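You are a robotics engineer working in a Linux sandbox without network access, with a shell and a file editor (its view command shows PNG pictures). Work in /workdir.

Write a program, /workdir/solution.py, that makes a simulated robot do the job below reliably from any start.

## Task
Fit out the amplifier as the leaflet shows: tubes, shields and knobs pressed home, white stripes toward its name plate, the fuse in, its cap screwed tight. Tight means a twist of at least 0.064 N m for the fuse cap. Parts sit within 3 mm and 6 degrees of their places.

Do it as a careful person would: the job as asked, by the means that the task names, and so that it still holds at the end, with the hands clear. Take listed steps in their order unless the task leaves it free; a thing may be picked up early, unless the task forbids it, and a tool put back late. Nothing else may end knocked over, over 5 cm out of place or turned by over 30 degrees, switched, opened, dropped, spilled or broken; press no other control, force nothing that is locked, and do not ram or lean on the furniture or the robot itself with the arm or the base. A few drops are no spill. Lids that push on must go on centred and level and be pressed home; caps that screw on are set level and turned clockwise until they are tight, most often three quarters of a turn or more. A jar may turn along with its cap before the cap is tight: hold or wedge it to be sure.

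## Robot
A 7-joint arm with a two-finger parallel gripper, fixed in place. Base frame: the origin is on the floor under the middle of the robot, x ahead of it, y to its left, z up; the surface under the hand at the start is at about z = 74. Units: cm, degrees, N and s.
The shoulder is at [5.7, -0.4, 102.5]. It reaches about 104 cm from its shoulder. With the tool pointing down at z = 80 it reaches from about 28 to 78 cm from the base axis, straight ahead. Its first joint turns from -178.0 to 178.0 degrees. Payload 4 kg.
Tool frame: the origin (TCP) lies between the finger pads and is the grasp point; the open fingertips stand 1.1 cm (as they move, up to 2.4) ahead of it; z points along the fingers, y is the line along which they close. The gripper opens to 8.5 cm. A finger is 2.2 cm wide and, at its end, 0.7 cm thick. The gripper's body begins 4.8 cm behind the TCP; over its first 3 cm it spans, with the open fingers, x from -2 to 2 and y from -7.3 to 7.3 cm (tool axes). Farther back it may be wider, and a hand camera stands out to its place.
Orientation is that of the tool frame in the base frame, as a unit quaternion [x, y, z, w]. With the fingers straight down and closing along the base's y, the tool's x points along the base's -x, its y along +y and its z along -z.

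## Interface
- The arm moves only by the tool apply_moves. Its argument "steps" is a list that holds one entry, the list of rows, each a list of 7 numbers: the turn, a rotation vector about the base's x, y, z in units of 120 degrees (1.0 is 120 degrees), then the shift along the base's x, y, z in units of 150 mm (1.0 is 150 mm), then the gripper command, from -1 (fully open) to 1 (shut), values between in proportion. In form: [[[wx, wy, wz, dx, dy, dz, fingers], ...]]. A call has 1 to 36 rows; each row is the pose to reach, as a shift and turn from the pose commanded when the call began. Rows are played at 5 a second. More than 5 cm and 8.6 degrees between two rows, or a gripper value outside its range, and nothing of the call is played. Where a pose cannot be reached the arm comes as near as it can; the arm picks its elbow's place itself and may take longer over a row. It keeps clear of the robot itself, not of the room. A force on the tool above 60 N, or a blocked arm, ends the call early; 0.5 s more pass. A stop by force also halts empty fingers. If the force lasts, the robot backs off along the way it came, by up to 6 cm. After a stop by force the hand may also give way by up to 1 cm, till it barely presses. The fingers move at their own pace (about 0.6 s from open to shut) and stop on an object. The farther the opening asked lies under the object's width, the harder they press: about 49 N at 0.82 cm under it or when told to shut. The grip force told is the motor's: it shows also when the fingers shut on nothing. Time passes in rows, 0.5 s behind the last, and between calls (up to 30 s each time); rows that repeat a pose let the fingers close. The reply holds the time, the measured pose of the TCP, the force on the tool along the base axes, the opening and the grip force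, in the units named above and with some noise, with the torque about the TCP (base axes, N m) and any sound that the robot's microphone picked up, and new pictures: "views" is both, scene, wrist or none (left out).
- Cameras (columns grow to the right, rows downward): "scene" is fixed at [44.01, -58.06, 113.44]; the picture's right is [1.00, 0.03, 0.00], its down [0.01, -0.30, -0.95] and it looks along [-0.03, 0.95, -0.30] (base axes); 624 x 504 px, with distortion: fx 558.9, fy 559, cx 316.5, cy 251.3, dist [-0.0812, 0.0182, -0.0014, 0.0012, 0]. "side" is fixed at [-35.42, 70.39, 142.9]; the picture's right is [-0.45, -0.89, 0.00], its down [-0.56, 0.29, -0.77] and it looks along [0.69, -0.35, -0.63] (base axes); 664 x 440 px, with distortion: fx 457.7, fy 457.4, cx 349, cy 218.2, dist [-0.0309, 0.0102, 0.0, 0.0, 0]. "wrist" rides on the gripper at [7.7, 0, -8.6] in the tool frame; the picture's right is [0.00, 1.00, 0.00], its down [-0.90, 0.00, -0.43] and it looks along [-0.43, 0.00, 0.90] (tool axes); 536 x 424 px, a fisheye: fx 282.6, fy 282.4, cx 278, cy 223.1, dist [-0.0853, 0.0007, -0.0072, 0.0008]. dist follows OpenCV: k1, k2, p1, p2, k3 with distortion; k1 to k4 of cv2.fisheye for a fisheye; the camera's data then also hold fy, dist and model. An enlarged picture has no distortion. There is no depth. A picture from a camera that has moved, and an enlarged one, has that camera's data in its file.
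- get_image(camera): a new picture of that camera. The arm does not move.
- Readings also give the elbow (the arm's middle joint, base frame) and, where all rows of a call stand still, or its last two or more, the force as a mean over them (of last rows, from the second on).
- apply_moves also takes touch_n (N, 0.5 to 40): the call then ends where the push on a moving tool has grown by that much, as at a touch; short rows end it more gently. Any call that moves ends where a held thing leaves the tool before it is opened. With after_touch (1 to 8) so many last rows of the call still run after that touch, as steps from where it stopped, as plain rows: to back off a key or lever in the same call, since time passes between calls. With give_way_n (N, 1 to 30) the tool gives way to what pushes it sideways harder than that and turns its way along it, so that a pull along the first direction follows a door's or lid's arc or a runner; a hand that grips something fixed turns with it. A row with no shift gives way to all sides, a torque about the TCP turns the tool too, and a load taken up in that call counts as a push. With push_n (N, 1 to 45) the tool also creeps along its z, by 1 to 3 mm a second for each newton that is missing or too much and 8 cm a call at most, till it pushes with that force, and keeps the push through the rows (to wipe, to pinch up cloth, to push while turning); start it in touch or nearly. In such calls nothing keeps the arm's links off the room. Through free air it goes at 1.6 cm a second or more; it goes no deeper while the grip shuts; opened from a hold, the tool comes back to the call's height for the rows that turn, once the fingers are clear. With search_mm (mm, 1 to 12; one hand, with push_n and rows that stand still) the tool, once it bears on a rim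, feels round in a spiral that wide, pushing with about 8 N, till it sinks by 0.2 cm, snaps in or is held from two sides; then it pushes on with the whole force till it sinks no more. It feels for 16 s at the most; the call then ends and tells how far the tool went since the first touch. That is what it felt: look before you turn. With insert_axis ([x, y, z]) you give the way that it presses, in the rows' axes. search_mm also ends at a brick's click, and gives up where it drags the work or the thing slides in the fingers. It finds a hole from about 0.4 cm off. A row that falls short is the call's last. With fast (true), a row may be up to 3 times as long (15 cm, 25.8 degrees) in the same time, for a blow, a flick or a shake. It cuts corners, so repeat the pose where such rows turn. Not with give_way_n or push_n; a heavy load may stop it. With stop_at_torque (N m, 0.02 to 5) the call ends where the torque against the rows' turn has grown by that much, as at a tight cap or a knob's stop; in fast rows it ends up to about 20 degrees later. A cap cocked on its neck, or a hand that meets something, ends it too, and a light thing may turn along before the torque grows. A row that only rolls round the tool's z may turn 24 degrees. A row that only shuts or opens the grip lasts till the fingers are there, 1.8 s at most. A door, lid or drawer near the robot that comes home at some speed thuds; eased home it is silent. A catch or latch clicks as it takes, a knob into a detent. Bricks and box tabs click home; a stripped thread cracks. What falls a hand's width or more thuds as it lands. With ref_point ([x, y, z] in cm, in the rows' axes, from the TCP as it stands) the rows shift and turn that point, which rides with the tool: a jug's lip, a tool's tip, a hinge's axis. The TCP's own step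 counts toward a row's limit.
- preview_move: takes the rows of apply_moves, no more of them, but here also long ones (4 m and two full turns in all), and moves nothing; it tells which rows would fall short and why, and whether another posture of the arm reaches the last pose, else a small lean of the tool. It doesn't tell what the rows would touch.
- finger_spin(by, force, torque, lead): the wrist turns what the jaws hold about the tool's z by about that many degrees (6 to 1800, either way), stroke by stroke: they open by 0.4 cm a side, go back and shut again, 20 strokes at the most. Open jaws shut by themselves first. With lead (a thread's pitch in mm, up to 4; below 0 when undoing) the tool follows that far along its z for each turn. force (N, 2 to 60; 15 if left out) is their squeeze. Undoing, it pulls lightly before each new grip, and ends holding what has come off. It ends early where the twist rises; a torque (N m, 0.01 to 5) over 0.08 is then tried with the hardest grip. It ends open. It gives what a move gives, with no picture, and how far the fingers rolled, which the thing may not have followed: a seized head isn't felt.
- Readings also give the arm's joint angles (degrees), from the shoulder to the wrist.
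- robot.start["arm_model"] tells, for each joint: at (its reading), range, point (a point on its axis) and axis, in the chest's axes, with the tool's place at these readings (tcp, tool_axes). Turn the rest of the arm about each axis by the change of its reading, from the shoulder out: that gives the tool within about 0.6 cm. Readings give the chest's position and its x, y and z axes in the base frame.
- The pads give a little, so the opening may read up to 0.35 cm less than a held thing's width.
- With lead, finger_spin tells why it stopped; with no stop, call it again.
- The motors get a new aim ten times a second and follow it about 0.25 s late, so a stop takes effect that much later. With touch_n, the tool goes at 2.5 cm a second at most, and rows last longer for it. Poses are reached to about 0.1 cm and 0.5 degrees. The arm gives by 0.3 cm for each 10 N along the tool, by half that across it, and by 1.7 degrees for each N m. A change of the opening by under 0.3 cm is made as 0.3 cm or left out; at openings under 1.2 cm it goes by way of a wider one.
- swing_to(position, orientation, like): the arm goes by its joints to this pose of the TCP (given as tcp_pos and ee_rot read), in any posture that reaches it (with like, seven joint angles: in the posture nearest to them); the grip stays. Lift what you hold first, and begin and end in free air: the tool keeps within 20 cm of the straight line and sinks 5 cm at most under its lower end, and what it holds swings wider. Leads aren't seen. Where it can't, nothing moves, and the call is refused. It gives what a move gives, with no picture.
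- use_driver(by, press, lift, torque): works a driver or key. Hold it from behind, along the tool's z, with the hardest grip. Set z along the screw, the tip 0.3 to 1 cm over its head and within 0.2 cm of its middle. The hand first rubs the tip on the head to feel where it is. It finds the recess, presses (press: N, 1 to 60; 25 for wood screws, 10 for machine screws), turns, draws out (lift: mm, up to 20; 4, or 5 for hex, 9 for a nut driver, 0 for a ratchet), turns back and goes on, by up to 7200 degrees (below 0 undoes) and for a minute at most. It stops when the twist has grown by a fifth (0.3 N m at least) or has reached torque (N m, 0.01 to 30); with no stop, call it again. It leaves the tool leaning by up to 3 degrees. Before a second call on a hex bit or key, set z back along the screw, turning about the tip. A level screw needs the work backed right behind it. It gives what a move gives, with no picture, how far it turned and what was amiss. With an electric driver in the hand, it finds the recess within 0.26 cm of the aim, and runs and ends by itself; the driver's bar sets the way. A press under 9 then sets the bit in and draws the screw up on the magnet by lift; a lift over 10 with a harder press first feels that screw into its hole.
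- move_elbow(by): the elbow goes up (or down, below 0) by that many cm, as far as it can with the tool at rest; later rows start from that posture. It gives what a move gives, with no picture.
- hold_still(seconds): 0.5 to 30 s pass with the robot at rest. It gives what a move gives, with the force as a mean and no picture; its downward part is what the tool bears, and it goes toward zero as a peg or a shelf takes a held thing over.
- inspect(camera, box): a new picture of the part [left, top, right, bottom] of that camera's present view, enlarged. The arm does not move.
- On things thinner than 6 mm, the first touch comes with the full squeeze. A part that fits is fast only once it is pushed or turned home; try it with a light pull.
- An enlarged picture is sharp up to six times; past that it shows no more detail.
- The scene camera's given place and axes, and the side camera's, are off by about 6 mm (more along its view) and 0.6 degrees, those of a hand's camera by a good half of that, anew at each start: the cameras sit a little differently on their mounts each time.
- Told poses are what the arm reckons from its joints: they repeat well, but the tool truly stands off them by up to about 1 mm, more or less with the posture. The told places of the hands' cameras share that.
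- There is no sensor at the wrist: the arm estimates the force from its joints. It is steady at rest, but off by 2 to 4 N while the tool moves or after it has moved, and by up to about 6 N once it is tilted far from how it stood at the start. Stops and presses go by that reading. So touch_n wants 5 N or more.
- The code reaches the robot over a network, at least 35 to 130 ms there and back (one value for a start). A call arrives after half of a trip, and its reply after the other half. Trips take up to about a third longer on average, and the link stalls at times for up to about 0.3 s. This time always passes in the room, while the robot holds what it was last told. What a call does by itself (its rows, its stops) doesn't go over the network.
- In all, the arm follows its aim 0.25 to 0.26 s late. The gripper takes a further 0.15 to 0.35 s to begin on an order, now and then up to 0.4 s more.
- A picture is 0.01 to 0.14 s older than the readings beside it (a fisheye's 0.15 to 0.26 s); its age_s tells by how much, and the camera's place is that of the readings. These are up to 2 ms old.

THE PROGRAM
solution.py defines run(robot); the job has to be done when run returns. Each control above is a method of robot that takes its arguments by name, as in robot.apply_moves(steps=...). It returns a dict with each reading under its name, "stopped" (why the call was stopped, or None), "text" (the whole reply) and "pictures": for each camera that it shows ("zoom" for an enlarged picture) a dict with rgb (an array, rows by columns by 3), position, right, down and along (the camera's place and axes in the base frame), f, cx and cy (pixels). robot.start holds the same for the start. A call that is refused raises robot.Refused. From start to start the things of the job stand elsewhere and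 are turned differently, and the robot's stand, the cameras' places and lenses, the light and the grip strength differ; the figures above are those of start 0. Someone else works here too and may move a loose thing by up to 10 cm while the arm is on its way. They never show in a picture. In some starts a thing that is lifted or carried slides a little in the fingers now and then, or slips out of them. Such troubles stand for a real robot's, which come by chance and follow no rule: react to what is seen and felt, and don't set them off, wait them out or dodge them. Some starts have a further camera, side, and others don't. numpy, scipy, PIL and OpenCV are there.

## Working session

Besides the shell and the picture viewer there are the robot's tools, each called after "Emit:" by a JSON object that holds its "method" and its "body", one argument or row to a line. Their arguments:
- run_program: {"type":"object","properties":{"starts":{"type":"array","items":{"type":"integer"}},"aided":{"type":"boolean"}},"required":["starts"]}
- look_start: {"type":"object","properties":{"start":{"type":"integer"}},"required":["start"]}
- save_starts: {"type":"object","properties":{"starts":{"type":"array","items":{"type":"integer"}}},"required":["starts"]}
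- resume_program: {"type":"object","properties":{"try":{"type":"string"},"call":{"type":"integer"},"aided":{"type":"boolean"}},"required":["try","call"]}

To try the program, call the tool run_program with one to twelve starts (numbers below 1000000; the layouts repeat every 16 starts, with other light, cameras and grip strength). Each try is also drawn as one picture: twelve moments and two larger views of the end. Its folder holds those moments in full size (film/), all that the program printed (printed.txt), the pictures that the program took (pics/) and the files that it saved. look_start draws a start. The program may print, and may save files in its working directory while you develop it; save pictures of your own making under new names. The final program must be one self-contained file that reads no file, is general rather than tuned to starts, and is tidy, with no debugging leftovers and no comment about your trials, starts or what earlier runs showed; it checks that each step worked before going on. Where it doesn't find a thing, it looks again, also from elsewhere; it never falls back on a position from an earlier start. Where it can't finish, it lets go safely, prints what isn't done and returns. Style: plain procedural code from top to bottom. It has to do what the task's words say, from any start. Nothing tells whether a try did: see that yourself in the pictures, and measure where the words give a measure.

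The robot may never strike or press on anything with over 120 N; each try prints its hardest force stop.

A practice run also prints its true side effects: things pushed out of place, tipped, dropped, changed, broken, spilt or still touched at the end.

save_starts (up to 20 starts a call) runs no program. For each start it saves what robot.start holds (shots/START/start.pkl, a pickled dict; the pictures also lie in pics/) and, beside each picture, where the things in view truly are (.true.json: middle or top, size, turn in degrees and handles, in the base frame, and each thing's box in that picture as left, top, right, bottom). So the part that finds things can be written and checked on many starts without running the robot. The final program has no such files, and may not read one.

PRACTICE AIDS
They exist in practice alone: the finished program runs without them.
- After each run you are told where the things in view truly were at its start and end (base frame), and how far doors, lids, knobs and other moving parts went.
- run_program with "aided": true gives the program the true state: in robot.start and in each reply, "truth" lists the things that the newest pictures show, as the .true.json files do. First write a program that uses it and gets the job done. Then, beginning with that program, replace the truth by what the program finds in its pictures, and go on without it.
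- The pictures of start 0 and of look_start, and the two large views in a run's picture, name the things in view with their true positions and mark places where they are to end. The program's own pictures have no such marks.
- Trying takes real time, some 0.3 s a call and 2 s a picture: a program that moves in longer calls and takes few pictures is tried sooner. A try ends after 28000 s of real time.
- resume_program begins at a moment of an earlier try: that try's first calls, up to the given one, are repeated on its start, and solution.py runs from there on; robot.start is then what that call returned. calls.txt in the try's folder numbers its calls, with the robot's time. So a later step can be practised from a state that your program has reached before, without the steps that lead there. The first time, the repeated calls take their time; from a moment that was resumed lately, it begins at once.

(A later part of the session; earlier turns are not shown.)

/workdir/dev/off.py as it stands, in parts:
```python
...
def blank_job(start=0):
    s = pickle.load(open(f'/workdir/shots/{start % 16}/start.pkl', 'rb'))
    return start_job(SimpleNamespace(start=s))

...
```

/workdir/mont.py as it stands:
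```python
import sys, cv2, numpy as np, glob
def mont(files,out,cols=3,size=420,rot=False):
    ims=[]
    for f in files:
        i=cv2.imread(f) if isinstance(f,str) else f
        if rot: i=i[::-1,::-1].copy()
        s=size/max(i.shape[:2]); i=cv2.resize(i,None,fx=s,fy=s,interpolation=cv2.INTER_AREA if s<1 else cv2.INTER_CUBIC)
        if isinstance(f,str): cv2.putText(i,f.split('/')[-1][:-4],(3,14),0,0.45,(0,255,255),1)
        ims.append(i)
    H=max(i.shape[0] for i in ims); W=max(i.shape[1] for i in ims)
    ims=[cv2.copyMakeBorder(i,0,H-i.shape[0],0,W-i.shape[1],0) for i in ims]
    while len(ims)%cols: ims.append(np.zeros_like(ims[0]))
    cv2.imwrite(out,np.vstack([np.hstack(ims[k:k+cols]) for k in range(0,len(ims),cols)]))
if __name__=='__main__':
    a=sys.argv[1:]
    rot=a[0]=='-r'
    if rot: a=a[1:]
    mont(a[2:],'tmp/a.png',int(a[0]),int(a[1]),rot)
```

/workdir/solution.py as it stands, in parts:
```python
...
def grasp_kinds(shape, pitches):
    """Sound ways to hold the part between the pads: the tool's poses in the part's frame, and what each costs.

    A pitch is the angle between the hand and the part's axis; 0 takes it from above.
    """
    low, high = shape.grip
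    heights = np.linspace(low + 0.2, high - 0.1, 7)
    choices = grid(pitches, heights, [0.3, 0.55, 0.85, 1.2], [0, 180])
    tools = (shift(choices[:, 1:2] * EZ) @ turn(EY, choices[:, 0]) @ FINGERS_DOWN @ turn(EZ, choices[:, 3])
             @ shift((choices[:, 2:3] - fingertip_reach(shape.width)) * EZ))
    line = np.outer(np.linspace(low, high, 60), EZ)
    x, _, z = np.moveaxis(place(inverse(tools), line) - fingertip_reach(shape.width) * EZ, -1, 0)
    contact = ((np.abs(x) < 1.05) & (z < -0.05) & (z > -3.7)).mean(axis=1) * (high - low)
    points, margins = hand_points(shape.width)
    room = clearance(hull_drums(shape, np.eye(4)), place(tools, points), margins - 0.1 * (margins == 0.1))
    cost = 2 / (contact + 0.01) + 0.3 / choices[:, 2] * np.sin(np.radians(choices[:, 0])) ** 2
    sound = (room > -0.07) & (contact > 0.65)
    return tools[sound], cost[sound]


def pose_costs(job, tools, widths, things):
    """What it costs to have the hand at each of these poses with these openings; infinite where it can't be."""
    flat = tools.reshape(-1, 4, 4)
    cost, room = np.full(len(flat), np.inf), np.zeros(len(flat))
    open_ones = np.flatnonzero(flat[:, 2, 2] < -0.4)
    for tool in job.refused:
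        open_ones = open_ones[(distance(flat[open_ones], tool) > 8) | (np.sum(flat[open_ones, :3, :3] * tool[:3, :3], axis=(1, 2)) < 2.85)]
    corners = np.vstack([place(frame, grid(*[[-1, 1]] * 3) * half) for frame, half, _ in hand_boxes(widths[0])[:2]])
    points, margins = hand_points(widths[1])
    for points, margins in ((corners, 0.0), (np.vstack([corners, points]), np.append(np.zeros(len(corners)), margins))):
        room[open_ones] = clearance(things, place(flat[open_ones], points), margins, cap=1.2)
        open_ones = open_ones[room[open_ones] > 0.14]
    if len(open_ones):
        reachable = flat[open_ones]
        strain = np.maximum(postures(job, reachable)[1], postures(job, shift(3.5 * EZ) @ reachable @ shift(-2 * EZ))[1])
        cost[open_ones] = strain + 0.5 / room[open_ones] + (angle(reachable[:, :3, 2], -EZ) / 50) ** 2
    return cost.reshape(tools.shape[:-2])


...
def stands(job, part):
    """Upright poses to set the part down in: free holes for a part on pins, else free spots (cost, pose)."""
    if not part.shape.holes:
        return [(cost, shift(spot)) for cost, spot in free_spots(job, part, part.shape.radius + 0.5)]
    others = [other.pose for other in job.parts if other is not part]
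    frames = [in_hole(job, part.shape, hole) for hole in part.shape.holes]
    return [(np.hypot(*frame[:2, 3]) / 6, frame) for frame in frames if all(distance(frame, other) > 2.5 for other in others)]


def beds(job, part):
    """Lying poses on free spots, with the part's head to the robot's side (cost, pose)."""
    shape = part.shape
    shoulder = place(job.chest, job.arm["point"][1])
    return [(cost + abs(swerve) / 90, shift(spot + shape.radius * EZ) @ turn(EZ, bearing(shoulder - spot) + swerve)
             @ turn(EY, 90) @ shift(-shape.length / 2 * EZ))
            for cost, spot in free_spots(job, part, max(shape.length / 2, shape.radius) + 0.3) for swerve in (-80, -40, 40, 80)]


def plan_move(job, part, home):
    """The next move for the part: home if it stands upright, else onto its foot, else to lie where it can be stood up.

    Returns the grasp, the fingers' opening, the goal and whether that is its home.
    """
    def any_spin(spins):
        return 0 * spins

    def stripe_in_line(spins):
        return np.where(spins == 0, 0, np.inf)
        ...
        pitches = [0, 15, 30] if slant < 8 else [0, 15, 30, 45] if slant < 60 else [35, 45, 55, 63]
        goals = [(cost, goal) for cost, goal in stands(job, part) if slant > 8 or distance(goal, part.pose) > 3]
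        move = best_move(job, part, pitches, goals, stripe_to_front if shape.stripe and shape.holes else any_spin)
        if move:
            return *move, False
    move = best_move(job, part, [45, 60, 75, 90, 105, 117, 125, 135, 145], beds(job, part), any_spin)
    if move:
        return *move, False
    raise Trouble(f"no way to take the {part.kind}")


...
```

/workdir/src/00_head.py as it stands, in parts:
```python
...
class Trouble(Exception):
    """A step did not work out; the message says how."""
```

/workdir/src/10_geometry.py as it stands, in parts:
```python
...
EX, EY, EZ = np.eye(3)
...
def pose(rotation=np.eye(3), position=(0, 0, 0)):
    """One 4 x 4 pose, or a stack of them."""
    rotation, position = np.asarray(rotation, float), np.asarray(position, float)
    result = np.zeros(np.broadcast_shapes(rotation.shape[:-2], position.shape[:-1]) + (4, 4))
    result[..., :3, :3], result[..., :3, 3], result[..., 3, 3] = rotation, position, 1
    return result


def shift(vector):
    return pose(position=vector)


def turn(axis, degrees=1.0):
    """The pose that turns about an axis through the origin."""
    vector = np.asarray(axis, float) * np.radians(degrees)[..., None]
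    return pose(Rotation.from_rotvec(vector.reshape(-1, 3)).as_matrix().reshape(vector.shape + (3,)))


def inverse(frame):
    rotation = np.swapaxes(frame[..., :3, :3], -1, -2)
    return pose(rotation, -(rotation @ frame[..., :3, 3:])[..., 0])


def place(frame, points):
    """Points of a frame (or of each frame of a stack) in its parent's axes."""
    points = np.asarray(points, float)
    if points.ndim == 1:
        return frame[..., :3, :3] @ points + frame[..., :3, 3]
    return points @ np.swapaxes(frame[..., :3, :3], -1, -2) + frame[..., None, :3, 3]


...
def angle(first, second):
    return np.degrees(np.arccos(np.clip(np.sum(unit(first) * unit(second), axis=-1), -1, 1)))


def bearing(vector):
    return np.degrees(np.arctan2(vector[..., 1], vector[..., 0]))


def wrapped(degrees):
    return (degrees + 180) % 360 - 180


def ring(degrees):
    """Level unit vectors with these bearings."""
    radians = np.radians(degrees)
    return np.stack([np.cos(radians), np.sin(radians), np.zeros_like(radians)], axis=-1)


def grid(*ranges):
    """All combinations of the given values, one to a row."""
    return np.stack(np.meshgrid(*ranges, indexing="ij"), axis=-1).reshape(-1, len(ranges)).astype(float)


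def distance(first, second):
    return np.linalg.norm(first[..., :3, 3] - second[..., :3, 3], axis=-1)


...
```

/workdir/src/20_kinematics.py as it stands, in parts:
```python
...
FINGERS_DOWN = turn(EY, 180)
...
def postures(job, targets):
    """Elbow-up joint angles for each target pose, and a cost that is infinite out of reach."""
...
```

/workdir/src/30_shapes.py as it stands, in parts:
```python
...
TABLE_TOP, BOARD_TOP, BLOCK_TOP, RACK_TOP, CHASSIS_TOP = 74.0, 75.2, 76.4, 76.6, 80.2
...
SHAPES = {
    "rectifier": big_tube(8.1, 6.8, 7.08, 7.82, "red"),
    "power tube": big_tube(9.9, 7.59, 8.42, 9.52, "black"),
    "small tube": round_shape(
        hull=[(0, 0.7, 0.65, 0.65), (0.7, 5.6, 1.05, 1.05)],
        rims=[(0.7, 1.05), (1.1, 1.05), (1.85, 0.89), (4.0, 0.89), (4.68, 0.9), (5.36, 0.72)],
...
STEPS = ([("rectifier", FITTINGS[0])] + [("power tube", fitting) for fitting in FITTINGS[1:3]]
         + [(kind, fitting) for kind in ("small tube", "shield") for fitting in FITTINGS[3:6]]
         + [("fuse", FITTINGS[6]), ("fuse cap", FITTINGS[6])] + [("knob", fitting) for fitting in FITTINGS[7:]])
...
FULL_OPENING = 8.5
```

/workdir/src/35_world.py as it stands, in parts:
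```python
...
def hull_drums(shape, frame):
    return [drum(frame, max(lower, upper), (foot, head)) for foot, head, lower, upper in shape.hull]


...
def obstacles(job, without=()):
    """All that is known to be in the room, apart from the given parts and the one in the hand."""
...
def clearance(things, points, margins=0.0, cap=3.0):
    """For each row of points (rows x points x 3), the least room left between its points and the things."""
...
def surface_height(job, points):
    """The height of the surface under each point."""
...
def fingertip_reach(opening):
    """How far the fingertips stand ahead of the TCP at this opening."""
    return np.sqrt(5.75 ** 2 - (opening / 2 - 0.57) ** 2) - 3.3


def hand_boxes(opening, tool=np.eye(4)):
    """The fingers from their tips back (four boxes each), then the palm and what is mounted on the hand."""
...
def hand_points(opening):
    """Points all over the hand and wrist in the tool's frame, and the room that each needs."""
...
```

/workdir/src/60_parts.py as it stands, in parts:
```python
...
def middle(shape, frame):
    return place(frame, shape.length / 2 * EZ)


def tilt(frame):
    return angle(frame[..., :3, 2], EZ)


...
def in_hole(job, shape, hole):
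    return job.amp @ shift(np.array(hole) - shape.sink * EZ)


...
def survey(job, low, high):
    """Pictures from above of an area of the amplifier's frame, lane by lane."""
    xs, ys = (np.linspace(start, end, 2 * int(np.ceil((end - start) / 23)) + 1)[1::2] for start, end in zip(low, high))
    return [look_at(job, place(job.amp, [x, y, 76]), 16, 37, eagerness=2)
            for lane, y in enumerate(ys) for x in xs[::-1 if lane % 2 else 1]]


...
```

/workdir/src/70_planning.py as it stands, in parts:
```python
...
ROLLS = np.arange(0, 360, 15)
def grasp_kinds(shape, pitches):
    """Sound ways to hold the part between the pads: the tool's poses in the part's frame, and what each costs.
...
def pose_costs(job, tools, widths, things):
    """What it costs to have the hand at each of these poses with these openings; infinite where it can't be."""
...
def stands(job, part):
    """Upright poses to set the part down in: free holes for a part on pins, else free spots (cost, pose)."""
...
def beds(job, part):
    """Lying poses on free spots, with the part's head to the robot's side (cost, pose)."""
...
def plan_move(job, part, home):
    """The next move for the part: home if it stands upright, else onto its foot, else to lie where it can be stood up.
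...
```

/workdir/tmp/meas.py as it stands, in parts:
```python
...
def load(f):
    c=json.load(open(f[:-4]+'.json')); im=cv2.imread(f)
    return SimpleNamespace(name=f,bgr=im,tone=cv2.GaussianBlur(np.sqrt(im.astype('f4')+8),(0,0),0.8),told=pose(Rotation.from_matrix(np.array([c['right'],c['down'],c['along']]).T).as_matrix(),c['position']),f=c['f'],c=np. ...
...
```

```bash
cd /workdir && ls runs/009_start0 && cat > dev/truths.py <<'EOF'
# per layout true middles (base frame) for offline checks
import pickle
T = {
0: [('fuse',57.6,4.6,76.8),('rectifier',8.3,66.1,75.6),('power tube',13.1,49.1,80.6),('power tube',23.7,59.8,80.6),('small tube',18.0,44.2,78.7),('shield',46.6,7.6,76.6),('small tube',23.3,49.5,78.7),('shield',52.3,1.5,76.6),('small tube',28.6,54.8,78.7),('shield',68.3,23.4,76.6),('knob',55.1,17.0,76.1),('knob',70.4,28.3,74.9),('fuse cap',69.9,6.9,75.5)],
1: [('fuse',47.0,15.2,76.8),('rectifier',0.6,77.2,75.6),('power tube',2.5,59.8,80.6),('power tube',13.1,70.4,80.6),('small tube',7.4,54.8,78.7),('shield',43.3,23.0,76.6),('small tube',12.7,60.1,78.7),('shield',51.3,25.1,76.6),('small tube',18.0,65.4,78.7),('shield',50.8,44.5,75.4),('knob',42.6,14.7,76.1),('knob',57.3,31.1,76.1),('fuse cap',46.7,6.7,75.7)],
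2: [('fuse',47.0,15.2,76.8),('rectifier',2.5,74.9,75.6),('power tube',-11.8,66.3,75.6),('power tube',13.1,70.4,80.6),('small tube',7.4,54.8,78.7),('shield',42.0,10.9,76.6),('small tube',12.7,60.1,78.7),('shield',47.4,25.5,78.4),('small tube',18.0,65.4,78.7),('shield',53.2,33.6,76.6),('knob',37.5,16.1,76.1),('knob',56.3,23.4,76.1),('fuse cap',43.3,21.2,76.3)],
3: [('fuse',47.0,15.2,76.8),('rectifier',4.5,75.1,75.6),('power tube',6.5,48.5,76.8),('power tube',13.1,70.4,80.6),('small tube',7.4,54.8,78.7),('shield',26.0,28.6,76.6),('small tube',12.7,60.1,78.7),('shield',44.4,10.4,76.6),('small tube',18.0,65.4,78.7),('shield',54.5,34.7,76.6),('knob',37.5,15.6,76.1),('knob',59.9,37.6,74.9),('fuse cap',30.5,23.2,76.3)],
}
NAMES={'rectifier':'rectifier tube','power tube':'black power tube','small tube':'small glass tube','shield':'tube shield','fuse':'glass fuse','fuse cap':'fuse cap','knob':'control knob'}
BACK={v:k for k,v in NAMES.items()}
for i in range(4,16):
    d=pickle.load(open(f'/workdir/runs/010_start{i}/survey.pkl','rb'))
    T[i]=[(BACK[t['name']],*[float(x) for x in t['centre']],t.get('tilt')) for t in d['truth'].values() if t['name'] in BACK]
pickle.dump(T,open('/workdir/dev/truths.pkl','wb'))
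print({k:len(v) for k,v in T.items()})
EOF
python3 dev/truths.py; cat > dev/chk_stock.py <<'EOF'
exec(open('/workdir/dev/off.py').read())
T=pickle.load(open('/workdir/dev/truths.pkl','rb'))
for f in sys.argv[1:]:
    k=int(re.search(r'start(\d+)',f).group(1))
    if not os.path.exists(f+'/stock.pkl'): print(k,'no pkl'); continue
    d=pickle.load(open(f+'/stock.pkl','rb'))
    out=[]; errs=[]
    for p in d['parts']:
        c=middle(SHAPES[p['kind']],p['pose'])
        ts=[t for t in T[k%16] if t[0]==p['kind']]
        t=min(ts,key=lambda t:np.linalg.norm(c-t[1:4]))
        e=np.linalg.norm(c-t[1:4]); errs.append(e)
        bad_tilt=len(t)>4 and t[4] is not None and abs(t[4]-tilt(p['pose']))>6
        if e>0.4 or bad_tilt: out.append(f"{p['kind']} e={e:.1f} tilt {tilt(p['pose']):.0f} vs {t[4:]} at {place(inverse(d['amp']),c)}")
    print(k,len(d['parts']),f'median {np.median(errs):.2f}',out)
EOF
python3 dev/chk_stock.py runs/011_start* runs/012_start*; cat runs/012_start13/log.txt
```

```text
calls.txt
film
film.png
pics
printed.txt
solution.py
survey.pkl
{0: 13, 1: 13, 2: 13, 3: 13, 4: 13, 5: 13, 6: 13, 7: 13, 8: 13, 9: 14, 10: 13, 11: 13, 12: 13, 13: 13, 14: 13, 15: 13}
0 13 median 0.07 []
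1 13 median 0.10 []
2 13 median 0.08 []
3 13 median 0.12 []
4 13 median 0.11 []
5 12 median 0.15 ['shield e=11.5 tilt 93 vs (90,) at [32.73 10.72 76.67]']
6 13 median 0.09 []
7 no pkl
10 13 median 0.10 []
11 13 median 0.15 []
12 13 median 0.15 []
13 12 median 0.19 ['shield e=1.2 tilt 89 vs (90,) at [  0.74 -12.79  76.66]']
14 13 median 0.09 ['knob e=0.5 tilt 24 vs (0,) at [17.69 13.74 76.49]']
15 13 median 0.11 ['shield e=0.3 tilt 102 vs (108,) at [ 24.7  -15.23  76.11]']
8 13 median 0.11 []
9 13 median 0.10 []
  28.6 c6 amp [ 4.079e+01  3.928e+01 -3.000e-02]
  84.3 c12 found small tube 0.57 foot [-24.53, -0.04, 75.91] tilt 0.6 az -74 spin 0.0
  84.3 c12 found small tube 0.5 foot [-24.49, -7.52, 75.9] tilt 0.2 az -70 spin 0.0
  84.3 c12 found small tube 0.49 foot [-24.5, 7.46, 75.89] tilt 0.3 az -78 spin 0.0
  84.3 c12 found power tube 0.45 foot [-31.42, 7.45, 75.6] tilt 0.8 az -163 spin -0.0
  94.8 c18 found fuse cap 0.71 foot [48.49, -12.0, 75.19] tilt 91.5 az 91 spin -88.4
 107.7 c23 found knob 0.78 foot [20.87, -8.85, 75.18] tilt 1.0 az 82 spin 45.3
 120.7 c28 found shield 0.66 foot [12.79, -11.33, 76.64] tilt 90.4 az -145 spin 31.2
 133.4 c33 found shield 0.44 foot [3.94, -12.76, 76.59] tilt 88.7 az -179 spin -179.5
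 145.9 c37 found power tube 0.62 foot [-24.54, -13.39, 76.78] tilt 89.8 az -179 spin 179.5
 159.8 c40 found rectifier 0.63 foot [-37.96, 2.97, 75.65] tilt 90.2 az 96 spin -83.0
 172.4 c42 found knob 0.69 foot [3.2, 14.96, 74.72] tilt 31.6 az 77 spin 66.4
 181.8 c43 found shield 0.7 foot [13.79, 18.93, 75.39] tilt 90.1 az -179 spin 0.6
```

```bash
cd /workdir && cat >> dev/off.py <<'EOF'

def log(job, *words): print(*words)

def where(job, part):
    frame = inverse(job.amp) @ part.pose
    return f"foot {np.round(frame[:3, 3], 2).tolist()} tilt {tilt(frame):.1f} az {bearing(frame[:3, 2]):.0f} spin {bearing(frame[:3, 0]):.1f}"

def load_stock(f):
    d = pickle.load(open(f, 'rb'))
    job = blank_job(); job.amp, job.camera_error, job.arm, job.chest, job.bystanders = d['amp'], d['camera_error'], d['arm'], d['chest'], d['bystanders']
    job.parts = [SimpleNamespace(shape=SHAPES[p['kind']], **p) for p in d['parts']]
    job.unexplored = []
    return job
EOF
cat > tmp/p1.py <<'EOF'
exec(open('/workdir/dev/off.py').read())
for f in sys.argv[1:]:
    job=load_stock(f+'/stock.pkl'); print('==',f)
    for kind,(fit,spot) in STEPS:
        c=[p for p in job.parts if p.kind==kind and not p.fitted]
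        if not c: print('none',kind); continue
        part=min(c,key=lambda p:tilt(p.pose))
        home=job.amp@shift([spot[0],spot[1],part.shape.seat])
        txt=f'{kind:10s} tilt {tilt(part.pose):3.0f}:'
        for n in range(5):
            t0=time.time()
            if tilt(part.pose)<8: part.stripe_seen=True
            try: grasp,opening,goal,done=plan_move(job,part,home)
            except Trouble as e: txt+=f' FAIL {e} {where(job,part)}'; break
            txt+=f' [{"home" if done else "stand" if tilt(goal)<5 else "bed"} p{angle(grasp[:3,2],-EZ):.0f} o{opening-part.shape.width:.1f} c{job.last:.1f} {time.time()-t0:.1f}s]'
            part.pose=goal
            if done: break
        part.pose=home; part.fitted=True
        print(txt)
EOF
python3 tmp/p1.py runs/011_start0 runs/011_start2 2>&1 | tail -40
```

```text
== runs/011_start0
rectifier  tilt  90: [bed p90 o1.1 c7.5 0.8s] [bed p90 o1.1 c5.8 0.6s] [bed p90 o1.1 c5.8 0.6s] [bed p90 o1.1 c5.8 0.7s] [bed p90 o1.1 c5.8 0.7s]
power tube tilt   0: [home p0 o1.1 c1.4 0.5s]
power tube tilt   0: [home p0 o1.1 c1.4 0.5s]
small tube tilt   0: [home p0 o1.1 c1.6 1.0s]
small tube tilt   0: [home p0 o1.1 c1.7 0.9s]
small tube tilt   0: [home p0 o1.1 c1.6 1.0s]
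shield     tilt  89: [stand p45 o1.1 c7.1 0.4s] [home p0 o1.1 c1.6 0.8s]
shield     tilt  90: [stand p45 o1.1 c6.8 0.5s] [home p0 o1.1 c1.6 1.0s]
shield     tilt  91: [bed p90 o1.1 c5.6 1.1s] [stand p63 o1.1 c6.3 0.4s] [home p0 o1.1 c1.6 0.8s]
fuse       tilt   1: [home p0 o1.1 c3.7 0.5s]
fuse cap   tilt 179: [bed p135 o1.1 c9.3 1.6s] [stand p63 o1.1 c9.5 0.3s] [home p0 o1.1 c2.1 0.4s]
knob       tilt   0: [home p0 o1.1 c3.2 0.6s]
knob       tilt   1: [home p0 o1.1 c3.3 0.9s]
== runs/011_start2
rectifier  tilt  90: FAIL no way to take the rectifier foot [-43.27, -0.72, 75.62] tilt 89.6 az 74 spin 74.5
power tube tilt   1: [home p8 o1.1 c3.5 0.5s]
power tube tilt  89: [stand p45 o1.1 c14.7 0.9s] [home p0 o1.1 c1.4 0.5s]
small tube tilt   0: [home p0 o1.1 c1.6 1.1s]
small tube tilt   0: [home p0 o1.1 c1.7 1.1s]
small tube tilt   1: [home p0 o1.1 c1.6 1.1s]
shield     tilt   0: [home p0 o1.1 c1.6 1.0s]
shield     tilt  90: [stand p45 o1.1 c6.4 0.6s] [home p0 o1.1 c1.6 0.9s]
shield     tilt  90: [stand p63 o0.5 c11.3 0.2s] [home p0 o1.1 c1.6 0.9s]
fuse       tilt   0: [home p0 o1.1 c3.7 0.5s]
fuse cap   tilt  90: [bed p90 o1.1 c5.1 0.6s] [stand p55 o1.1 c8.5 0.5s] [home p0 o1.1 c2.1 0.4s]
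knob       tilt   1: [home p0 o1.1 c3.1 0.9s]
knob       tilt   1: [home p0 o1.1 c3.2 0.8s]
```

```bash
cd /workdir && cat > tmp/p2.py <<'EOF'
exec(open('/workdir/dev/off.py').read())
job=load_stock(sys.argv[1]+'/stock.pkl')
part=[p for p in job.parts if p.kind==sys.argv[2]][int(sys.argv[3])]
shape=part.shape
print(where(job,part), 'r', np.hypot(*part.pose[:2,3]))
def show(pitches,frame,name):
    things=obstacles(job,[part])
    kinds,kc=grasp_kinds(shape,pitches)
    grasps=turn(EZ,ROLLS)[None]@kinds[:,None]
    c=pose_costs(job,frame@grasps,(shape.width,shape.width+1.1),things)
    c0=pose_costs(job,frame@grasps,(shape.width,shape.width+1.1),[])
    p=np.round(angle(kinds[:,:3,2],-EZ))
    print(name,{int(q):(int((p==q).sum()),int(np.isfinite(c0[p==q]).sum()),int(np.isfinite(c[p==q]).sum()),round(float(c[p==q].min()),1)) for q in np.unique(p)})
show([35,45,55,63,75,90,105,120],part.pose,'take')
for c,g in stands(job,part): show([35,45,55,63],g,'stand')
for c,g in beds(job,part): 
    part.pose=g; print(where(job,part)); show([35,45,55,63,90],g,'bed')
EOF
python3 tmp/p2.py runs/011_start0 rectifier 0; python3 tmp/p2.py runs/011_start2 rectifier 0
```

```text
foot [-46.73, -2.99, 75.63] tilt 90.4 az 91 spin -89.5 r 63.35721467497394
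take {35: (26, 0, 0, inf), 45: (46, 0, 0, inf), 55: (54, 32, 0, inf), 63: (56, 107, 2, 3.1), 75: (56, 186, 46, 0.9), 90: (56, 276, 98, 0.4), 105: (56, 292, 84, 0.6), 120: (56, 200, 44, 1.0)}
stand {35: (26, 366, 102, 1.0), 45: (46, 549, 31, 1.3), 55: (54, 566, 15, 2.2), 63: (56, 504, 0, inf)}
foot [32.78, 1.54, 76.79] tilt 90.0 az 159 spin 158.9
bed {35: (26, 143, 0, inf), 45: (46, 247, 0, inf), 55: (54, 305, 11, 1.2), 63: (56, 237, 25, 0.9), 90: (56, 168, 130, 0.4)}
foot [32.83, 4.31, 76.79] tilt 90.0 az -161 spin -161.1
bed {35: (26, 117, 0, inf), 45: (46, 199, 6, 2.9), 55: (54, 270, 18, 1.3), 63: (56, 280, 31, 0.9), 90: (56, 333, 122, 0.4)}
foot [28.38, 7.0, 76.79] tilt 90.0 az -81 spin -81.1
bed {35: (26, 117, 0, inf), 45: (46, 201, 20, 2.8), 55: (54, 270, 39, 1.2), 63: (56, 272, 56, 0.9), 90: (56, 350, 140, 0.4)}
foot [25.95, 5.66, 76.79] tilt 90.0 az -41 spin -41.1
bed {35: (26, 143, 7, 2.4), 45: (46, 239, 40, 1.6), 55: (54, 299, 40, 1.2), 63: (56, 239, 66, 0.9), 90: (56, 168, 138, 0.4)}
foot [-43.27, -0.72, 75.62] tilt 89.6 az 74 spin 74.5 r 72.96845357597832
take {35: (26, 0, 0, inf), 45: (46, 0, 0, inf), 55: (54, 54, 0, inf), 63: (56, 124, 0, inf), 75: (56, 172, 16, 1.3), 90: (56, 169, 42, 0.8), 105: (56, 160, 76, 0.6), 120: (56, 158, 56, 1.0)}
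stand {35: (26, 338, 336, 0.9), 45: (46, 533, 327, 1.2), 55: (54, 532, 215, 1.6), 63: (56, 495, 171, 2.0)}
stand {35: (26, 268, 189, 0.9), 45: (46, 458, 224, 1.2), 55: (54, 494, 172, 1.6), 63: (56, 478, 133, 2.0)}
```

```bash
cd /workdir && cat > src/70_planning.py <<'EOF'
# ---------------------------------------------------------------- choosing grasps

ROLLS = np.arange(0, 360, 15)


def grasp_kinds(shape, pitches):
    """Sound ways to hold the part between the pads: the tool's poses in the part's frame, and what each costs.

    A pitch is the angle between the hand and the part's axis; 0 takes it from above.
    """
    low, high = shape.grip
    heights = np.linspace(low + 0.2, high - 0.1, 7)
    choices = grid(pitches, heights, [0.3, 0.6, 1.1], [0, 180])
    tools = (shift(choices[:, 1:2] * EZ) @ turn(EY, choices[:, 0]) @ FINGERS_DOWN @ turn(EZ, choices[:, 3])
             @ shift((choices[:, 2:3] - fingertip_reach(shape.width)) * EZ))
    line = np.outer(np.linspace(low, high, 60), EZ)
    x, _, z = np.moveaxis(place(inverse(tools), line) - fingertip_reach(shape.width) * EZ, -1, 0)
    contact = ((np.abs(x) < 1.05) & (z < -0.05) & (z > -3.7)).mean(axis=1) * (high - low)
    points, margins = hand_points(shape.width)
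    room = clearance(hull_drums(shape, np.eye(4)), place(tools, points), margins - 0.1 * (margins == 0.1))
    cost = 3 / (contact + 0.01) + 0.5 / choices[:, 2] * np.sin(np.radians(choices[:, 0])) ** 2
    sound = (room > -0.07) & (contact > 0.65)
    return tools[sound], cost[sound]


def pose_costs(job, tools, widths, things):
    """What it costs to have the hand at each of these poses with these openings; infinite where it can't be."""
    flat = tools.reshape(-1, 4, 4)
    cost, room = np.full(len(flat), np.inf), np.zeros(len(flat))
    left = np.flatnonzero((flat[:, 2, 2] < -0.3) & (np.abs(flat[:, 2, 1]) < 0.55))
    for tool in job.refused:
        left = left[(distance(flat[left], tool) > 3) | (np.sum(flat[left, :3, :3] * tool[:3, :3], axis=(1, 2)) < 2.85)]
    corners = np.vstack([place(frame, grid(*[[-1, 1]] * 3) * half) for frame, half, _ in hand_boxes(widths[0])[:2]])
    points, margins = hand_points(widths[1])
    points, margins = np.vstack([corners, points]), np.append(np.zeros(len(corners)), margins)
    for chosen in (slice(len(corners)), slice(None, None, 9), slice(None)):
        room[left] = clearance(things, place(flat[left], points[chosen]), margins[chosen], cap=1.2)
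        left = left[room[left] > 0.14]
    if len(left):
        strain = np.maximum(*(postures(job, shift(rise * EZ) @ flat[left])[1] for rise in (0, 4.5)))
        cost[left] = strain + 0.5 / room[left] + (angle(flat[left, :3, 2], -EZ) / 50) ** 2 + 4 * np.abs(flat[left, 2, 1])
    return cost.reshape(tools.shape[:-2])


def moves(job, part, pitches, goals, spin_cost, pitch_cost=0.0):
    """For each goal (cost, pose) that the part can be brought to, spun about its axis, the cheapest move; best first."""
    shape = part.shape
    things = obstacles(job, [part])
    kinds, kind_cost = grasp_kinds(shape, pitches)
    kind_cost = kind_cost + pitch_cost * angle(kinds[:, :3, 2], -EZ)
    level = bearing(part.pose[2]) if tilt(part.pose) % 172 > 8 else 0
    grasps = turn(EZ, ROLLS)[None] @ kinds[:, None]
    spins = (ROLLS[None] - ROLLS[:, None] - level) % 360
    found = []
    for tightness, opening in ((0, shape.width + 1.1), (1.5, shape.width + 0.55)):
        if found and found[0].cost < tightness + 7:
            break
        taking = pose_costs(job, part.pose @ turn(EZ, level) @ grasps, (shape.width, opening), things)
        usable = np.isfinite(taking).any(axis=1)
        taking = (taking + kind_cost[:, None] + tightness)[usable]
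        for goal_cost, goal in goals if usable.any() else ():
            leaving = pose_costs(job, goal @ grasps[usable], (shape.width, opening), things)
            total = goal_cost + taking[:, :, None] + leaving[:, None] + spin_cost(spins)
            kind, first, last = np.unravel_index(np.argmin(total), total.shape)
            if np.isfinite(total.min()):
                found.append(SimpleNamespace(cost=total.min(), grasp=turn(EZ, level) @ grasps[usable][kind, first],
                                             opening=opening, goal=goal @ turn(EZ, spins[first, last])))
        found.sort(key=lambda move: move.cost)
    return found


def free_poses(job, part, stances, count):
    """Some poses for the part on level, free places that are handy for the arm: (cost, pose).

    A stance is the part's pose over a spot whose x axis points at the robot.
    """
    shape, shoulder = part.shape, place(job.chest, job.arm["point"][1])
    spots = place(job.amp, grid(np.arange(-46, 47, 1.5), np.arange(-12, 19, 1.5), [0]))
    spots[:, 2] = surface_height(job, spots)
    spots = spots[spots[:, 2] < BLOCK_TOP]
    frames = ((shift(spots) @ turn(EZ, bearing(shoulder - spots)))[:, None] @ stances).reshape(-1, 4, 4)
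    spots = np.repeat(spots, len(stances), axis=0)
    axis = place(frames, np.outer(np.linspace(0.3, shape.length - 0.3, 5), EZ))
    around = axis[:, :, None] + (shape.radius + 0.8) * ring(np.arange(0, 360, 45))
    level = np.all(surface_height(job, around) == spots[:, 2, None, None], axis=(1, 2))
    others = [(frame, half, is_round) for frame, half, is_round in obstacles(job, [part])
              if is_round or frame[2, 3] + half[2] > RACK_TOP + 1]
    free = clearance(others, axis, cap=9.0) - shape.radius
    cost = (6 / np.maximum(free, 0.1) + ((np.hypot(*(spots - shoulder)[:, :2].T) - 48) / 12) ** 2
            + distance(frames, part.pose) / 50)
    found = []
    for index in np.flatnonzero(level & (free > 1.2))[np.argsort(cost[level & (free > 1.2)])]:
        if len(found) < count and all(distance(frames[index], frame) + angle(frames[index, :3, 2], frame[:3, 2]) / 8 > 7
                                      for _, frame in found):
            found.append((cost[index], frames[index]))
    return found


def stands(job, part):
    """Upright poses to set the part down in: free holes for a part on pins, else free spots (cost, pose)."""
    if not part.shape.holes:
        return free_poses(job, part, np.eye(4)[None], 5)
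    others = [other.pose for other in job.parts if other is not part]
    frames = [in_hole(job, part.shape, hole) for hole in part.shape.holes]
    return [(np.hypot(*frame[:2, 3]) / 20, frame) for frame in frames if all(distance(frame, other) > 2.5 for other in others)]


def beds(job, part):
    """Lying poses on free spots, with the part's head to the robot's side (cost, pose)."""
    shape = part.shape
    stances = shift(shape.radius * EZ) @ turn(EZ, [-80, -40, 40, 80]) @ turn(EY, 90) @ shift(-shape.length / 2 * EZ)
    return free_poses(job, part, stances, 8)


def any_spin(spins):
    return 0 * spins


def stripe_in_line(spins):
    return np.where(spins == 0, 0, np.inf)


def stripe_to_front(spins):
    return np.abs(wrapped(spins)) / 120


def moves_home(job, part, home):
    """Ways to take the upright part from above and bring it to its place."""
    pitches = [0] if part.kind == "fuse cap" else [0, 8, 16]
    return moves(job, part, pitches, [(0, home)], stripe_in_line if part.shape.stripe else any_spin, pitch_cost=0.25)


def moves_upright(job, part):
    """Ways to set the part down on its foot, somewhere else."""
    slant = tilt(part.pose)
    pitches = [0, 15, 30] if slant < 8 else [0, 15, 30, 45] if slant < 60 else [35, 45, 55, 63, 70]
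    goals = [(cost, goal) for cost, goal in stands(job, part) if slant > 8 or distance(goal, part.pose) > 3]
    return moves(job, part, pitches, goals, stripe_to_front if part.shape.stripe else any_spin) if slant < 135 else []


def plan_move(job, part, home):
    """The next move for the part: home if it stands upright, else onto its foot, else to lie where it can be stood up."""
    if tilt(part.pose) < 8 and (part.stripe_seen or not part.shape.stripe):
        for move in moves_home(job, part, home):
            return move, True
    upright = moves_upright(job, part)
    if upright and upright[0].cost < 14:
        return upright[0], False
    was = part.pose
    for move in moves(job, part, [45, 60, 75, 90, 105, 120, 135], beds(job, part), any_spin)[:5]:
        part.pose = move.goal
        following = moves_upright(job, part)
        part.pose = was
        if following and (not upright or max(move.cost, following[0].cost) + 3 < upright[0].cost):
            return move, False
    if upright:
        return upright[0], False
    raise Trouble(f"no way to take the {part.kind}")


EOF
cat > tmp/p1.py <<'EOF'
exec(open('/workdir/dev/off.py').read())
for f in sys.argv[1:]:
    job=load_stock(f+'/stock.pkl'); print('==',f)
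    for kind,(fit,spot) in STEPS:
        c=[p for p in job.parts if p.kind==kind and not p.fitted]
        if not c: print('none',kind); continue
        part=min(c,key=lambda p:tilt(p.pose))
        home=job.amp@shift([spot[0],spot[1],part.shape.seat])
        txt=f'{kind:10s} {tilt(part.pose):3.0f}:'; odd=False
        for n in range(5):
            t0=time.time()
            if tilt(part.pose)<8: part.stripe_seen=True
            try: move,done=plan_move(job,part,home)
            except Trouble as e: txt+=f' FAIL {e} {where(job,part)}'; odd=True; break
            txt+=f' [{"home" if done else "stand" if tilt(move.goal)<5 else "bed"} p{angle(move.grasp[:3,2],-EZ):.0f}{" tight" if move.opening-part.shape.width<1 else ""} c{move.cost:.0f} {time.time()-t0:.0f}s]'
            part.pose=move.goal; odd|=not done or move.cost>6
            if done: break
        part.pose=home; part.fitted=True
        if odd: print(txt)
EOF
(python3 tmp/p1.py runs/011_start{0,1,2,3,4,5,6} > tmp/o1.txt 2>&1 &) ; python3 tmp/p1.py runs/012_start{8,9,10,11,12,13,14,15} > tmp/o2.txt 2>&1; sleep 5; cat tmp/o1.txt tmp/o2.txt
```

```text
== runs/011_start0
rectifier   90: [bed p90 c5 2s] [stand p45 c11 0s] [home p0 c2 1s]
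shield      89: [stand p45 c7 2s] [home p0 c2 1s]
shield      90: [stand p45 c7 5s] [home p0 c2 1s]
shield      91: [bed p90 c5 5s] [stand p63 c7 3s] [home p0 c2 1s]
fuse cap   179: [bed p135 c10 2s] [stand p55 c10 1s] [home p0 c3 0s]
== runs/011_start1
rectifier   90: [stand p35 c10 1s] [home p0 c2 1s]
shield      88: [stand p55 c6 3s] [home p0 c2 1s]
shield      89: [stand p63 c7 2s] [home p0 c2 1s]
shield      90: FAIL no way to take the shield foot [10.32, 15.56, 75.41] tilt 90.0 az 5 spin -87.1
fuse cap   122: [bed p90 c5 2s] [stand p63 c8 1s] [home p0 c3 0s]
== runs/011_start2
rectifier   90: [bed p105 c6 2s] [stand p45 c8 1s] [home p0 c2 1s]
power tube  89: [stand p45 c8 2s] [home p0 c2 1s]
shield      90: [stand p45 c7 3s] [home p0 c2 1s]
shield      90: [stand p70 c9 1s] [home p0 c2 1s]
fuse cap    90: [stand p70 c10 0s] [home p0 c3 0s]
== runs/011_start3
rectifier   90: [bed p105 c7 1s] [stand p55 c8 1s] [home p0 c2 1s]
power tube  91: [stand p70 c12 1s] [home p0 c2 0s]
shield      90: [bed p105 c10 2s] [stand p63 c7 1s] [home p0 c2 1s]
shield      90: [stand p55 c7 1s] [home p0 c2 1s]
shield      91: [stand p63 c8 1s] [home p0 c2 1s]
fuse cap    92: [bed p90 c6 1s] [stand p63 c8 1s] [home p0 c3 0s]
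== runs/011_start4
rectifier   89: [stand p45 c8 1s] [home p0 c2 1s]
power tube  89: [stand p70 c12 0s] [home p0 c2 0s]
shield      90: [stand p63 c7 2s] [home p0 c2 1s]
shield      90: [stand p70 c12 0s] [home p0 c2 1s]
shield      90: [stand p70 c12 0s] [home p0 c2 1s]
fuse cap    90: [stand p63 c9 1s] [home p0 c3 0s]
knob         1: [stand p0 c6 1s] [home p0 c4 1s]
knob        98: [bed p105 c6 0s] [stand p70 c11 0s] [home p0 c4 1s]
== runs/011_start5
rectifier   89: [stand p45 c8 1s] [home p0 c2 0s]
none power tube
shield      90: [stand p70 c8 0s] [home p0 c2 1s]
shield      90: [stand p45 c8 1s] [home p0 c2 1s]
shield      93: [stand p70 c8 1s] [home p0 c2 1s]
fuse cap    90: [stand p55 c11 0s] [home p0 c3 0s]
knob       100: [bed p90 c6 1s] [stand p63 c10 0s] [home p0 c4 1s]
== runs/011_start6
rectifier   90: [stand p55 c8 1s] [home p0 c2 1s]
power tube  89: [stand p63 c8 0s] [home p0 c2 0s]
shield      90: [stand p63 c7 2s] [home p0 c2 1s]
shield      90: [stand p70 c12 0s] [home p0 c2 1s]
shield      90: [stand p55 c7 1s] [home p0 c2 1s]
fuse cap    90: [bed p105 c6 1s] [stand p63 c9 1s] [home p0 c3 0s]
== runs/012_start8
rectifier   90: [bed p75 c6 2s] [stand p55 c8 1s] [home p0 c2 1s]
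power tube  89: [stand p70 c14 0s] [home p0 c2 1s]
shield      89: [bed p75 c9 1s] [stand p55 c7 0s] [home p0 c2 1s]
shield      90: [stand p45 c6 3s] [home p0 c2 1s]
shield      90: [bed p90 c5 2s] [stand p63 c7 1s] [home p0 c2 1s]
fuse cap    90: [stand p63 c9 1s] [home p0 c3 0s]
== runs/012_start9
rectifier   91: [stand p70 c11 0s] [home p0 c2 1s]
power tube  91: [stand p70 c14 0s] [home p0 c2 0s]
shield      89: FAIL no way to take the shield foot [-1.86, -14.54, 76.69] tilt 89.1 az 162 spin 161.8
shield      90: [stand p45 c7 2s] [home p0 c2 1s]
shield      90: [bed p90 c6 4s] [stand p45 c7 3s] [home p0 c2 1s]
fuse cap   180: [bed p120 c9 1s] [stand p63 c9 1s] [home p0 c3 1s]
== runs/012_start10
rectifier   90: [stand p63 c13 0s] [home p0 c2 1s]
power tube  89: [stand p70 c12 0s] [home p0 c2 1s]
shield      86: [stand p70 c10 1s] [home p0 c2 1s]
shield      91: [bed p90 c6 2s] [stand p70 c8 2s] [home p0 c2 1s]
shield     101: [stand p45 c6 2s] [home p0 c2 1s]
fuse cap    90: [bed p90 c6 1s] [stand p63 c8 1s] [home p0 c3 0s]
knob         1: FAIL no way to take the knob foot [12.82, 12.78, 75.17] tilt 0.5 az 113 spin 44.8
== runs/012_start11
rectifier   89: [stand p70 c10 1s] [home p0 c2 1s]
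power tube  89: [bed p90 c7 2s] [stand p55 c8 1s] [home p0 c2 0s]
shield      90: [stand p63 c7 1s] [home p0 c2 1s]
shield      90: [stand p70 c8 1s] [home p0 c2 1s]
shield      90: [stand p63 c10 1s] [home p0 c2 1s]
fuse cap    91: [stand p63 c9 1s] [home p0 c3 0s]
== runs/012_start12
rectifier   94: [stand p70 c10 0s] [home p0 c2 1s]
power tube  90: [bed p90 c7 1s] [stand p45 c8 1s] [home p0 c2 0s]
shield      90: [stand p70 c12 0s] [home p0 c2 1s]
shield      90: [stand p70 c8 0s] [home p0 c2 1s]
shield      90: [stand p45 c7 1s] [home p0 c2 1s]
fuse cap    90: [bed p90 c5 1s] [stand p63 c8 1s] [home p0 c3 0s]
== runs/012_start13
rectifier   90: [bed p105 c9 1s] [stand p35 c8 1s] [home p0 c2 1s]
power tube  90: [stand p45 c11 1s] [home p0 c2 0s]
shield      89: FAIL no way to take the shield foot [3.94, -12.76, 76.59] tilt 88.7 az -179 spin -179.5
shield      90: [bed p90 c8 2s] [stand p63 c7 2s] [home p0 c2 1s]
shield      90: [stand p70 c10 1s] [home p0 c2 1s]
none fuse
fuse cap    92: [stand p70 c9 0s] [home p0 c3 0s]
knob        32: [stand p30 c10 1s] [home p0 c4 1s]
== runs/012_start14
rectifier   89: [stand p55 c9 1s] [home p0 c2 1s]
power tube  90: [stand p55 c8 2s] [home p0 c2 0s]
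shield      90: [stand p55 c10 0s] [home p0 c2 1s]
shield      90: [stand p70 c12 1s] [home p0 c2 1s]
shield      91: [stand p70 c9 1s] [home p0 c2 1s]
fuse cap    90: [bed p90 c8 1s] [stand p55 c10 1s] [home p0 c3 0s]
knob        24: [stand p0 c6 2s] [home p0 c4 1s]
== runs/012_start15
rectifier   89: [bed p90 c8 1s] [stand p63 c9 0s] [home p0 c2 1s]
power tube  76: [stand p55 c8 1s] [home p0 c2 0s]
shield      90: [stand p55 c7 1s] [home p0 c2 1s]
shield      91: [bed p90 c6 2s] [stand p55 c7 1s] [home p0 c2 1s]
shield     102: [bed p105 c5 1s] [stand p55 c8 0s] [home p0 c2 1s]
fuse cap   179: [bed p120 c9 1s] [stand p63 c8 1s] [home p0 c3 0s]
```

```bash
cd /workdir && python3 - <<'EOF'
import re
s=open('src/70_planning.py').read()
old=s[s.index('def grasp_kinds'):s.index('def free_poses')]
new='''def side_grips(shape, pitches, pitch_cost=0.0):
    """Sound ways to hold the part by its sides: the tool's poses in the part's frame, their costs, the width held.

    A pitch is the angle between the hand and the part's axis; 0 takes it from above.
    """
    low, high = shape.grip
    heights = np.linspace(low + 0.2, high - 0.1, 7)
    choices = grid(pitches, heights, [0.3, 0.6, 1.1], [0, 180])
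    tools = (shift(choices[:, 1:2] * EZ) @ turn(EY, choices[:, 0]) @ FINGERS_DOWN @ turn(EZ, choices[:, 3])
             @ shift((choices[:, 2:3] - fingertip_reach(shape.width)) * EZ))
    line = np.outer(np.linspace(low, high, 60), EZ)
    x, _, z = np.moveaxis(place(inverse(tools), line) - fingertip_reach(shape.width) * EZ, -1, 0)
    contact = ((np.abs(x) < 1.05) & (z < -0.05) & (z > -3.7)).mean(axis=1) * (high - low)
    points, margins = hand_points(shape.width)
    room = clearance(hull_drums(shape, np.eye(4)), place(tools, points), margins - 0.1 * (margins == 0.1))
    cost = 3 / (contact + 0.01) + 0.5 / choices[:, 2] * np.sin(np.radians(choices[:, 0])) ** 2 + pitch_cost * choices[:, 0]
    sound = (room > -0.07) & (contact > 0.65)
    return tools[sound], cost[sound], shape.width


def end_grips(shape):
    """Ways to hold a short part by its two ends, in the same form."""
    choices = grid([0.1, 0.5], [0, 180])
    tools = (shift(shape.length / 2 * EZ) @ turn(EY, -90) @ turn(EZ, 90 + choices[:, 1])
             @ shift((choices[:, :1] - fingertip_reach(shape.length)) * EZ))
    return tools, 4 - 2 * choices[:, 0], shape.length


def pose_costs(job, tools, width, opening, things, care):
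    """What it costs to have the hand at each of these poses, shut to the width and open; infinite where it can't be."""
    flat = tools.reshape(-1, 4, 4)
    cost, room = np.full(len(flat), np.inf), np.zeros(len(flat))
    left = np.flatnonzero((flat[:, 2, 2] < -0.3) & (np.abs(flat[:, 2, 1]) < 0.55))
    for tool in job.refused:
        left = left[(distance(flat[left], tool) > 3) | (np.sum(flat[left, :3, :3] * tool[:3, :3], axis=(1, 2)) < 2.85)]
    corners = np.vstack([place(frame, grid(*[[-1, 1]] * 3) * half) for frame, half, _ in hand_boxes(width)[:2]])
    points, margins = hand_points(opening)
    margins = np.append(np.zeros(len(corners)), margins - (1 - care) * np.minimum(margins, 0.7))
    points = np.vstack([corners, points])
    for chosen in (slice(len(corners)), slice(None, None, 9), slice(None)):
        room[left] = clearance(things, place(flat[left], points[chosen]), margins[chosen], cap=1.2)
        left = left[room[left] > 0.14]
    if len(left):
        strain = np.maximum(*(postures(job, shift(rise * EZ) @ flat[left])[1] for rise in (0, 4.5)))
        cost[left] = strain + 0.5 / room[left] + (angle(flat[left, :3, 2], -EZ) / 50) ** 2 + 4 * np.abs(flat[left, 2, 1])
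    return cost.reshape(tools.shape[:-2])


def moves(job, part, grips, goals, spin_cost):
    """For each goal (cost, pose) that the part can be brought to, spun about its axis, the cheapest move; best first."""
    kinds, kind_cost, width = grips
    things = obstacles(job, [part])
    level = bearing(part.pose[2]) if tilt(part.pose) % 172 > 8 else 0
    grasps = turn(EZ, ROLLS)[None] @ kinds[:, None]
    spins = (ROLLS[None] - ROLLS[:, None] - level) % 360
    found = []
    for tightness, gap, care in ((0, 1.1, 1.0), (1.5, 0.55, 1.0), (5, 0.55, 0.3)):
        if found and found[0].cost < tightness + 7:
            break
        taking = pose_costs(job, part.pose @ turn(EZ, level) @ grasps, width, width + gap, things, care)
        usable = np.isfinite(taking).any(axis=1)
        taking = (taking + kind_cost[:, None] + tightness)[usable]
        for goal_cost, goal in goals if usable.any() else ():
            leaving = pose_costs(job, goal @ grasps[usable], width, width + gap, things, care)
            total = goal_cost + taking[:, :, None] + leaving[:, None] + spin_cost(spins)
            kind, first, last = np.unravel_index(np.argmin(total), total.shape)
            if np.isfinite(total.min()):
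                found.append(SimpleNamespace(cost=total.min(), grasp=turn(EZ, level) @ grasps[usable][kind, first], width=width,
                                             opening=width + gap, goal=goal @ turn(EZ, spins[first, last])))
        found.sort(key=lambda move: move.cost)
    return found


'''
s=s.replace(old,new)
old=s[s.index('def moves_home'):]
new='''def moves_home(job, part, home):
    """Ways to take the upright part from above and bring it to its place."""
    grips = side_grips(part.shape, [0] if part.kind == "fuse cap" else [0, 8, 16], pitch_cost=0.25)
    return moves(job, part, grips, [(0, home)], stripe_in_line if part.shape.stripe else any_spin)


def moves_upright(job, part):
    """Ways to set the part down on its foot, somewhere else."""
    slant = tilt(part.pose)
    grips = side_grips(part.shape, [0, 8, 15, 30, 45] if slant < 60 else [35, 45, 55, 63, 70])
    goals = [(cost, goal) for cost, goal in stands(job, part) if slant > 8 or distance(goal, part.pose) > 3]
    return moves(job, part, grips, goals, stripe_to_front if part.shape.stripe else any_spin) if slant < 135 else []


def moves_to_bed(job, part):
    """Ways to lay the part down on a free place."""
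    shape, goals = part.shape, beds(job, part)
    found = moves(job, part, side_grips(shape, [45, 60, 75, 90, 105, 120, 135]), goals, any_spin)
    if shape.length < FULL_OPENING - 1.5 and not shape.holes and abs(tilt(part.pose) - 90) < 20:
        found += moves(job, part, end_grips(shape), goals, any_spin)
    return sorted(found, key=lambda move: move.cost)


def plan_move(job, part, home):
    """The next move for the part: home if it stands upright, else onto its foot, else to lie where it can be stood up.

    Also tells whether it goes home.
    """
    if tilt(part.pose) < 8 and (part.stripe_seen or not part.shape.stripe):
        for move in moves_home(job, part, home):
            return move, True
    upright = moves_upright(job, part)
    if upright and upright[0].cost < 12.5:
        return upright[0], False
    was = part.pose
    for move in moves_to_bed(job, part)[:5]:
        part.pose = move.goal
        following = moves_upright(job, part)
        part.pose = was
        if following and (not upright or max(move.cost, following[0].cost) + 3 < upright[0].cost):
            return move, False
    if upright:
        return upright[0], False
    raise Trouble(f"no way to take the {part.kind}")


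'''
s=s.replace(old,new)
open('src/70_planning.py','w').write(s)
EOF
sed -i 's/{" tight" if move.opening-part.shape.width<1 else ""}/{" tight" if move.opening-move.width<1 else ""}{" ends" if move.width!=part.shape.width else ""}/' tmp/p1.py
(python3 tmp/p1.py runs/011_start1 runs/012_start9 > tmp/o1.txt 2>&1 &) ; python3 tmp/p1.py runs/012_start{10,13} > tmp/o2.txt 2>&1; sleep 8; cat tmp/o1.txt tmp/o2.txt; python3 mont.py 4 400 $(ls runs/011_start3/pics/*.png | tail -12)
```

```text
== runs/011_start1
rectifier   90: [stand p35 c10 1s] [home p0 c2 1s]
shield      88: [stand p55 c6 3s] [home p0 c2 1s]
shield      89: [stand p63 c7 1s] [home p0 c2 1s]
shield      90: [bed p90 ends c7 1s] [stand p63 c7 1s] [home p0 c2 1s]
fuse cap   122: [bed p90 c5 2s] [stand p63 c8 1s] [home p0 c3 0s]
== runs/012_start9
rectifier   91: [stand p70 c11 0s] [home p0 c2 1s]
power tube  91: [bed p90 c8 2s] [stand p63 c8 1s] [home p0 c2 0s]
shield      89: [stand p45 tight c16 9s] [home p0 c2 1s]
shield      90: [stand p45 c7 2s] [home p0 c2 1s]
shield      90: [bed p90 c6 3s] [stand p45 c7 2s] [home p0 c2 1s]
fuse cap   180: [bed p120 c9 1s] [stand p63 c9 0s] [home p0 c3 0s]
== runs/012_start10
rectifier   90: [bed p75 c7 2s] [stand p55 c9 1s] [home p0 c2 1s]
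power tube  89: [stand p70 c12 0s] [home p0 c2 0s]
shield      86: [stand p70 c10 1s] [home p0 c2 1s]
shield      91: [bed p90 c6 3s] [stand p70 c8 2s] [home p0 c2 1s]
shield     101: [stand p45 c6 2s] [home p0 c2 1s]
fuse cap    90: [bed p90 ends c6 1s] [stand p63 c8 1s] [home p0 c3 0s]
knob         1: [home p8 tight c14 0s]
== runs/012_start13
rectifier   90: [bed p105 c9 2s] [stand p35 c8 1s] [home p0 c2 1s]
power tube  90: [stand p45 c11 1s] [home p0 c2 0s]
shield      89: [bed p90 tight ends c12 1s] [stand p63 c7 1s] [home p0 c2 1s]
shield      90: [bed p90 ends c7 1s] [stand p63 c7 1s] [home p0 c2 1s]
shield      90: [stand p70 c10 1s] [home p0 c2 1s]
none fuse
fuse cap    92: [stand p70 c9 0s] [home p0 c3 0s]
knob        32: [stand p30 c10 1s] [home p0 c4 1s]
```

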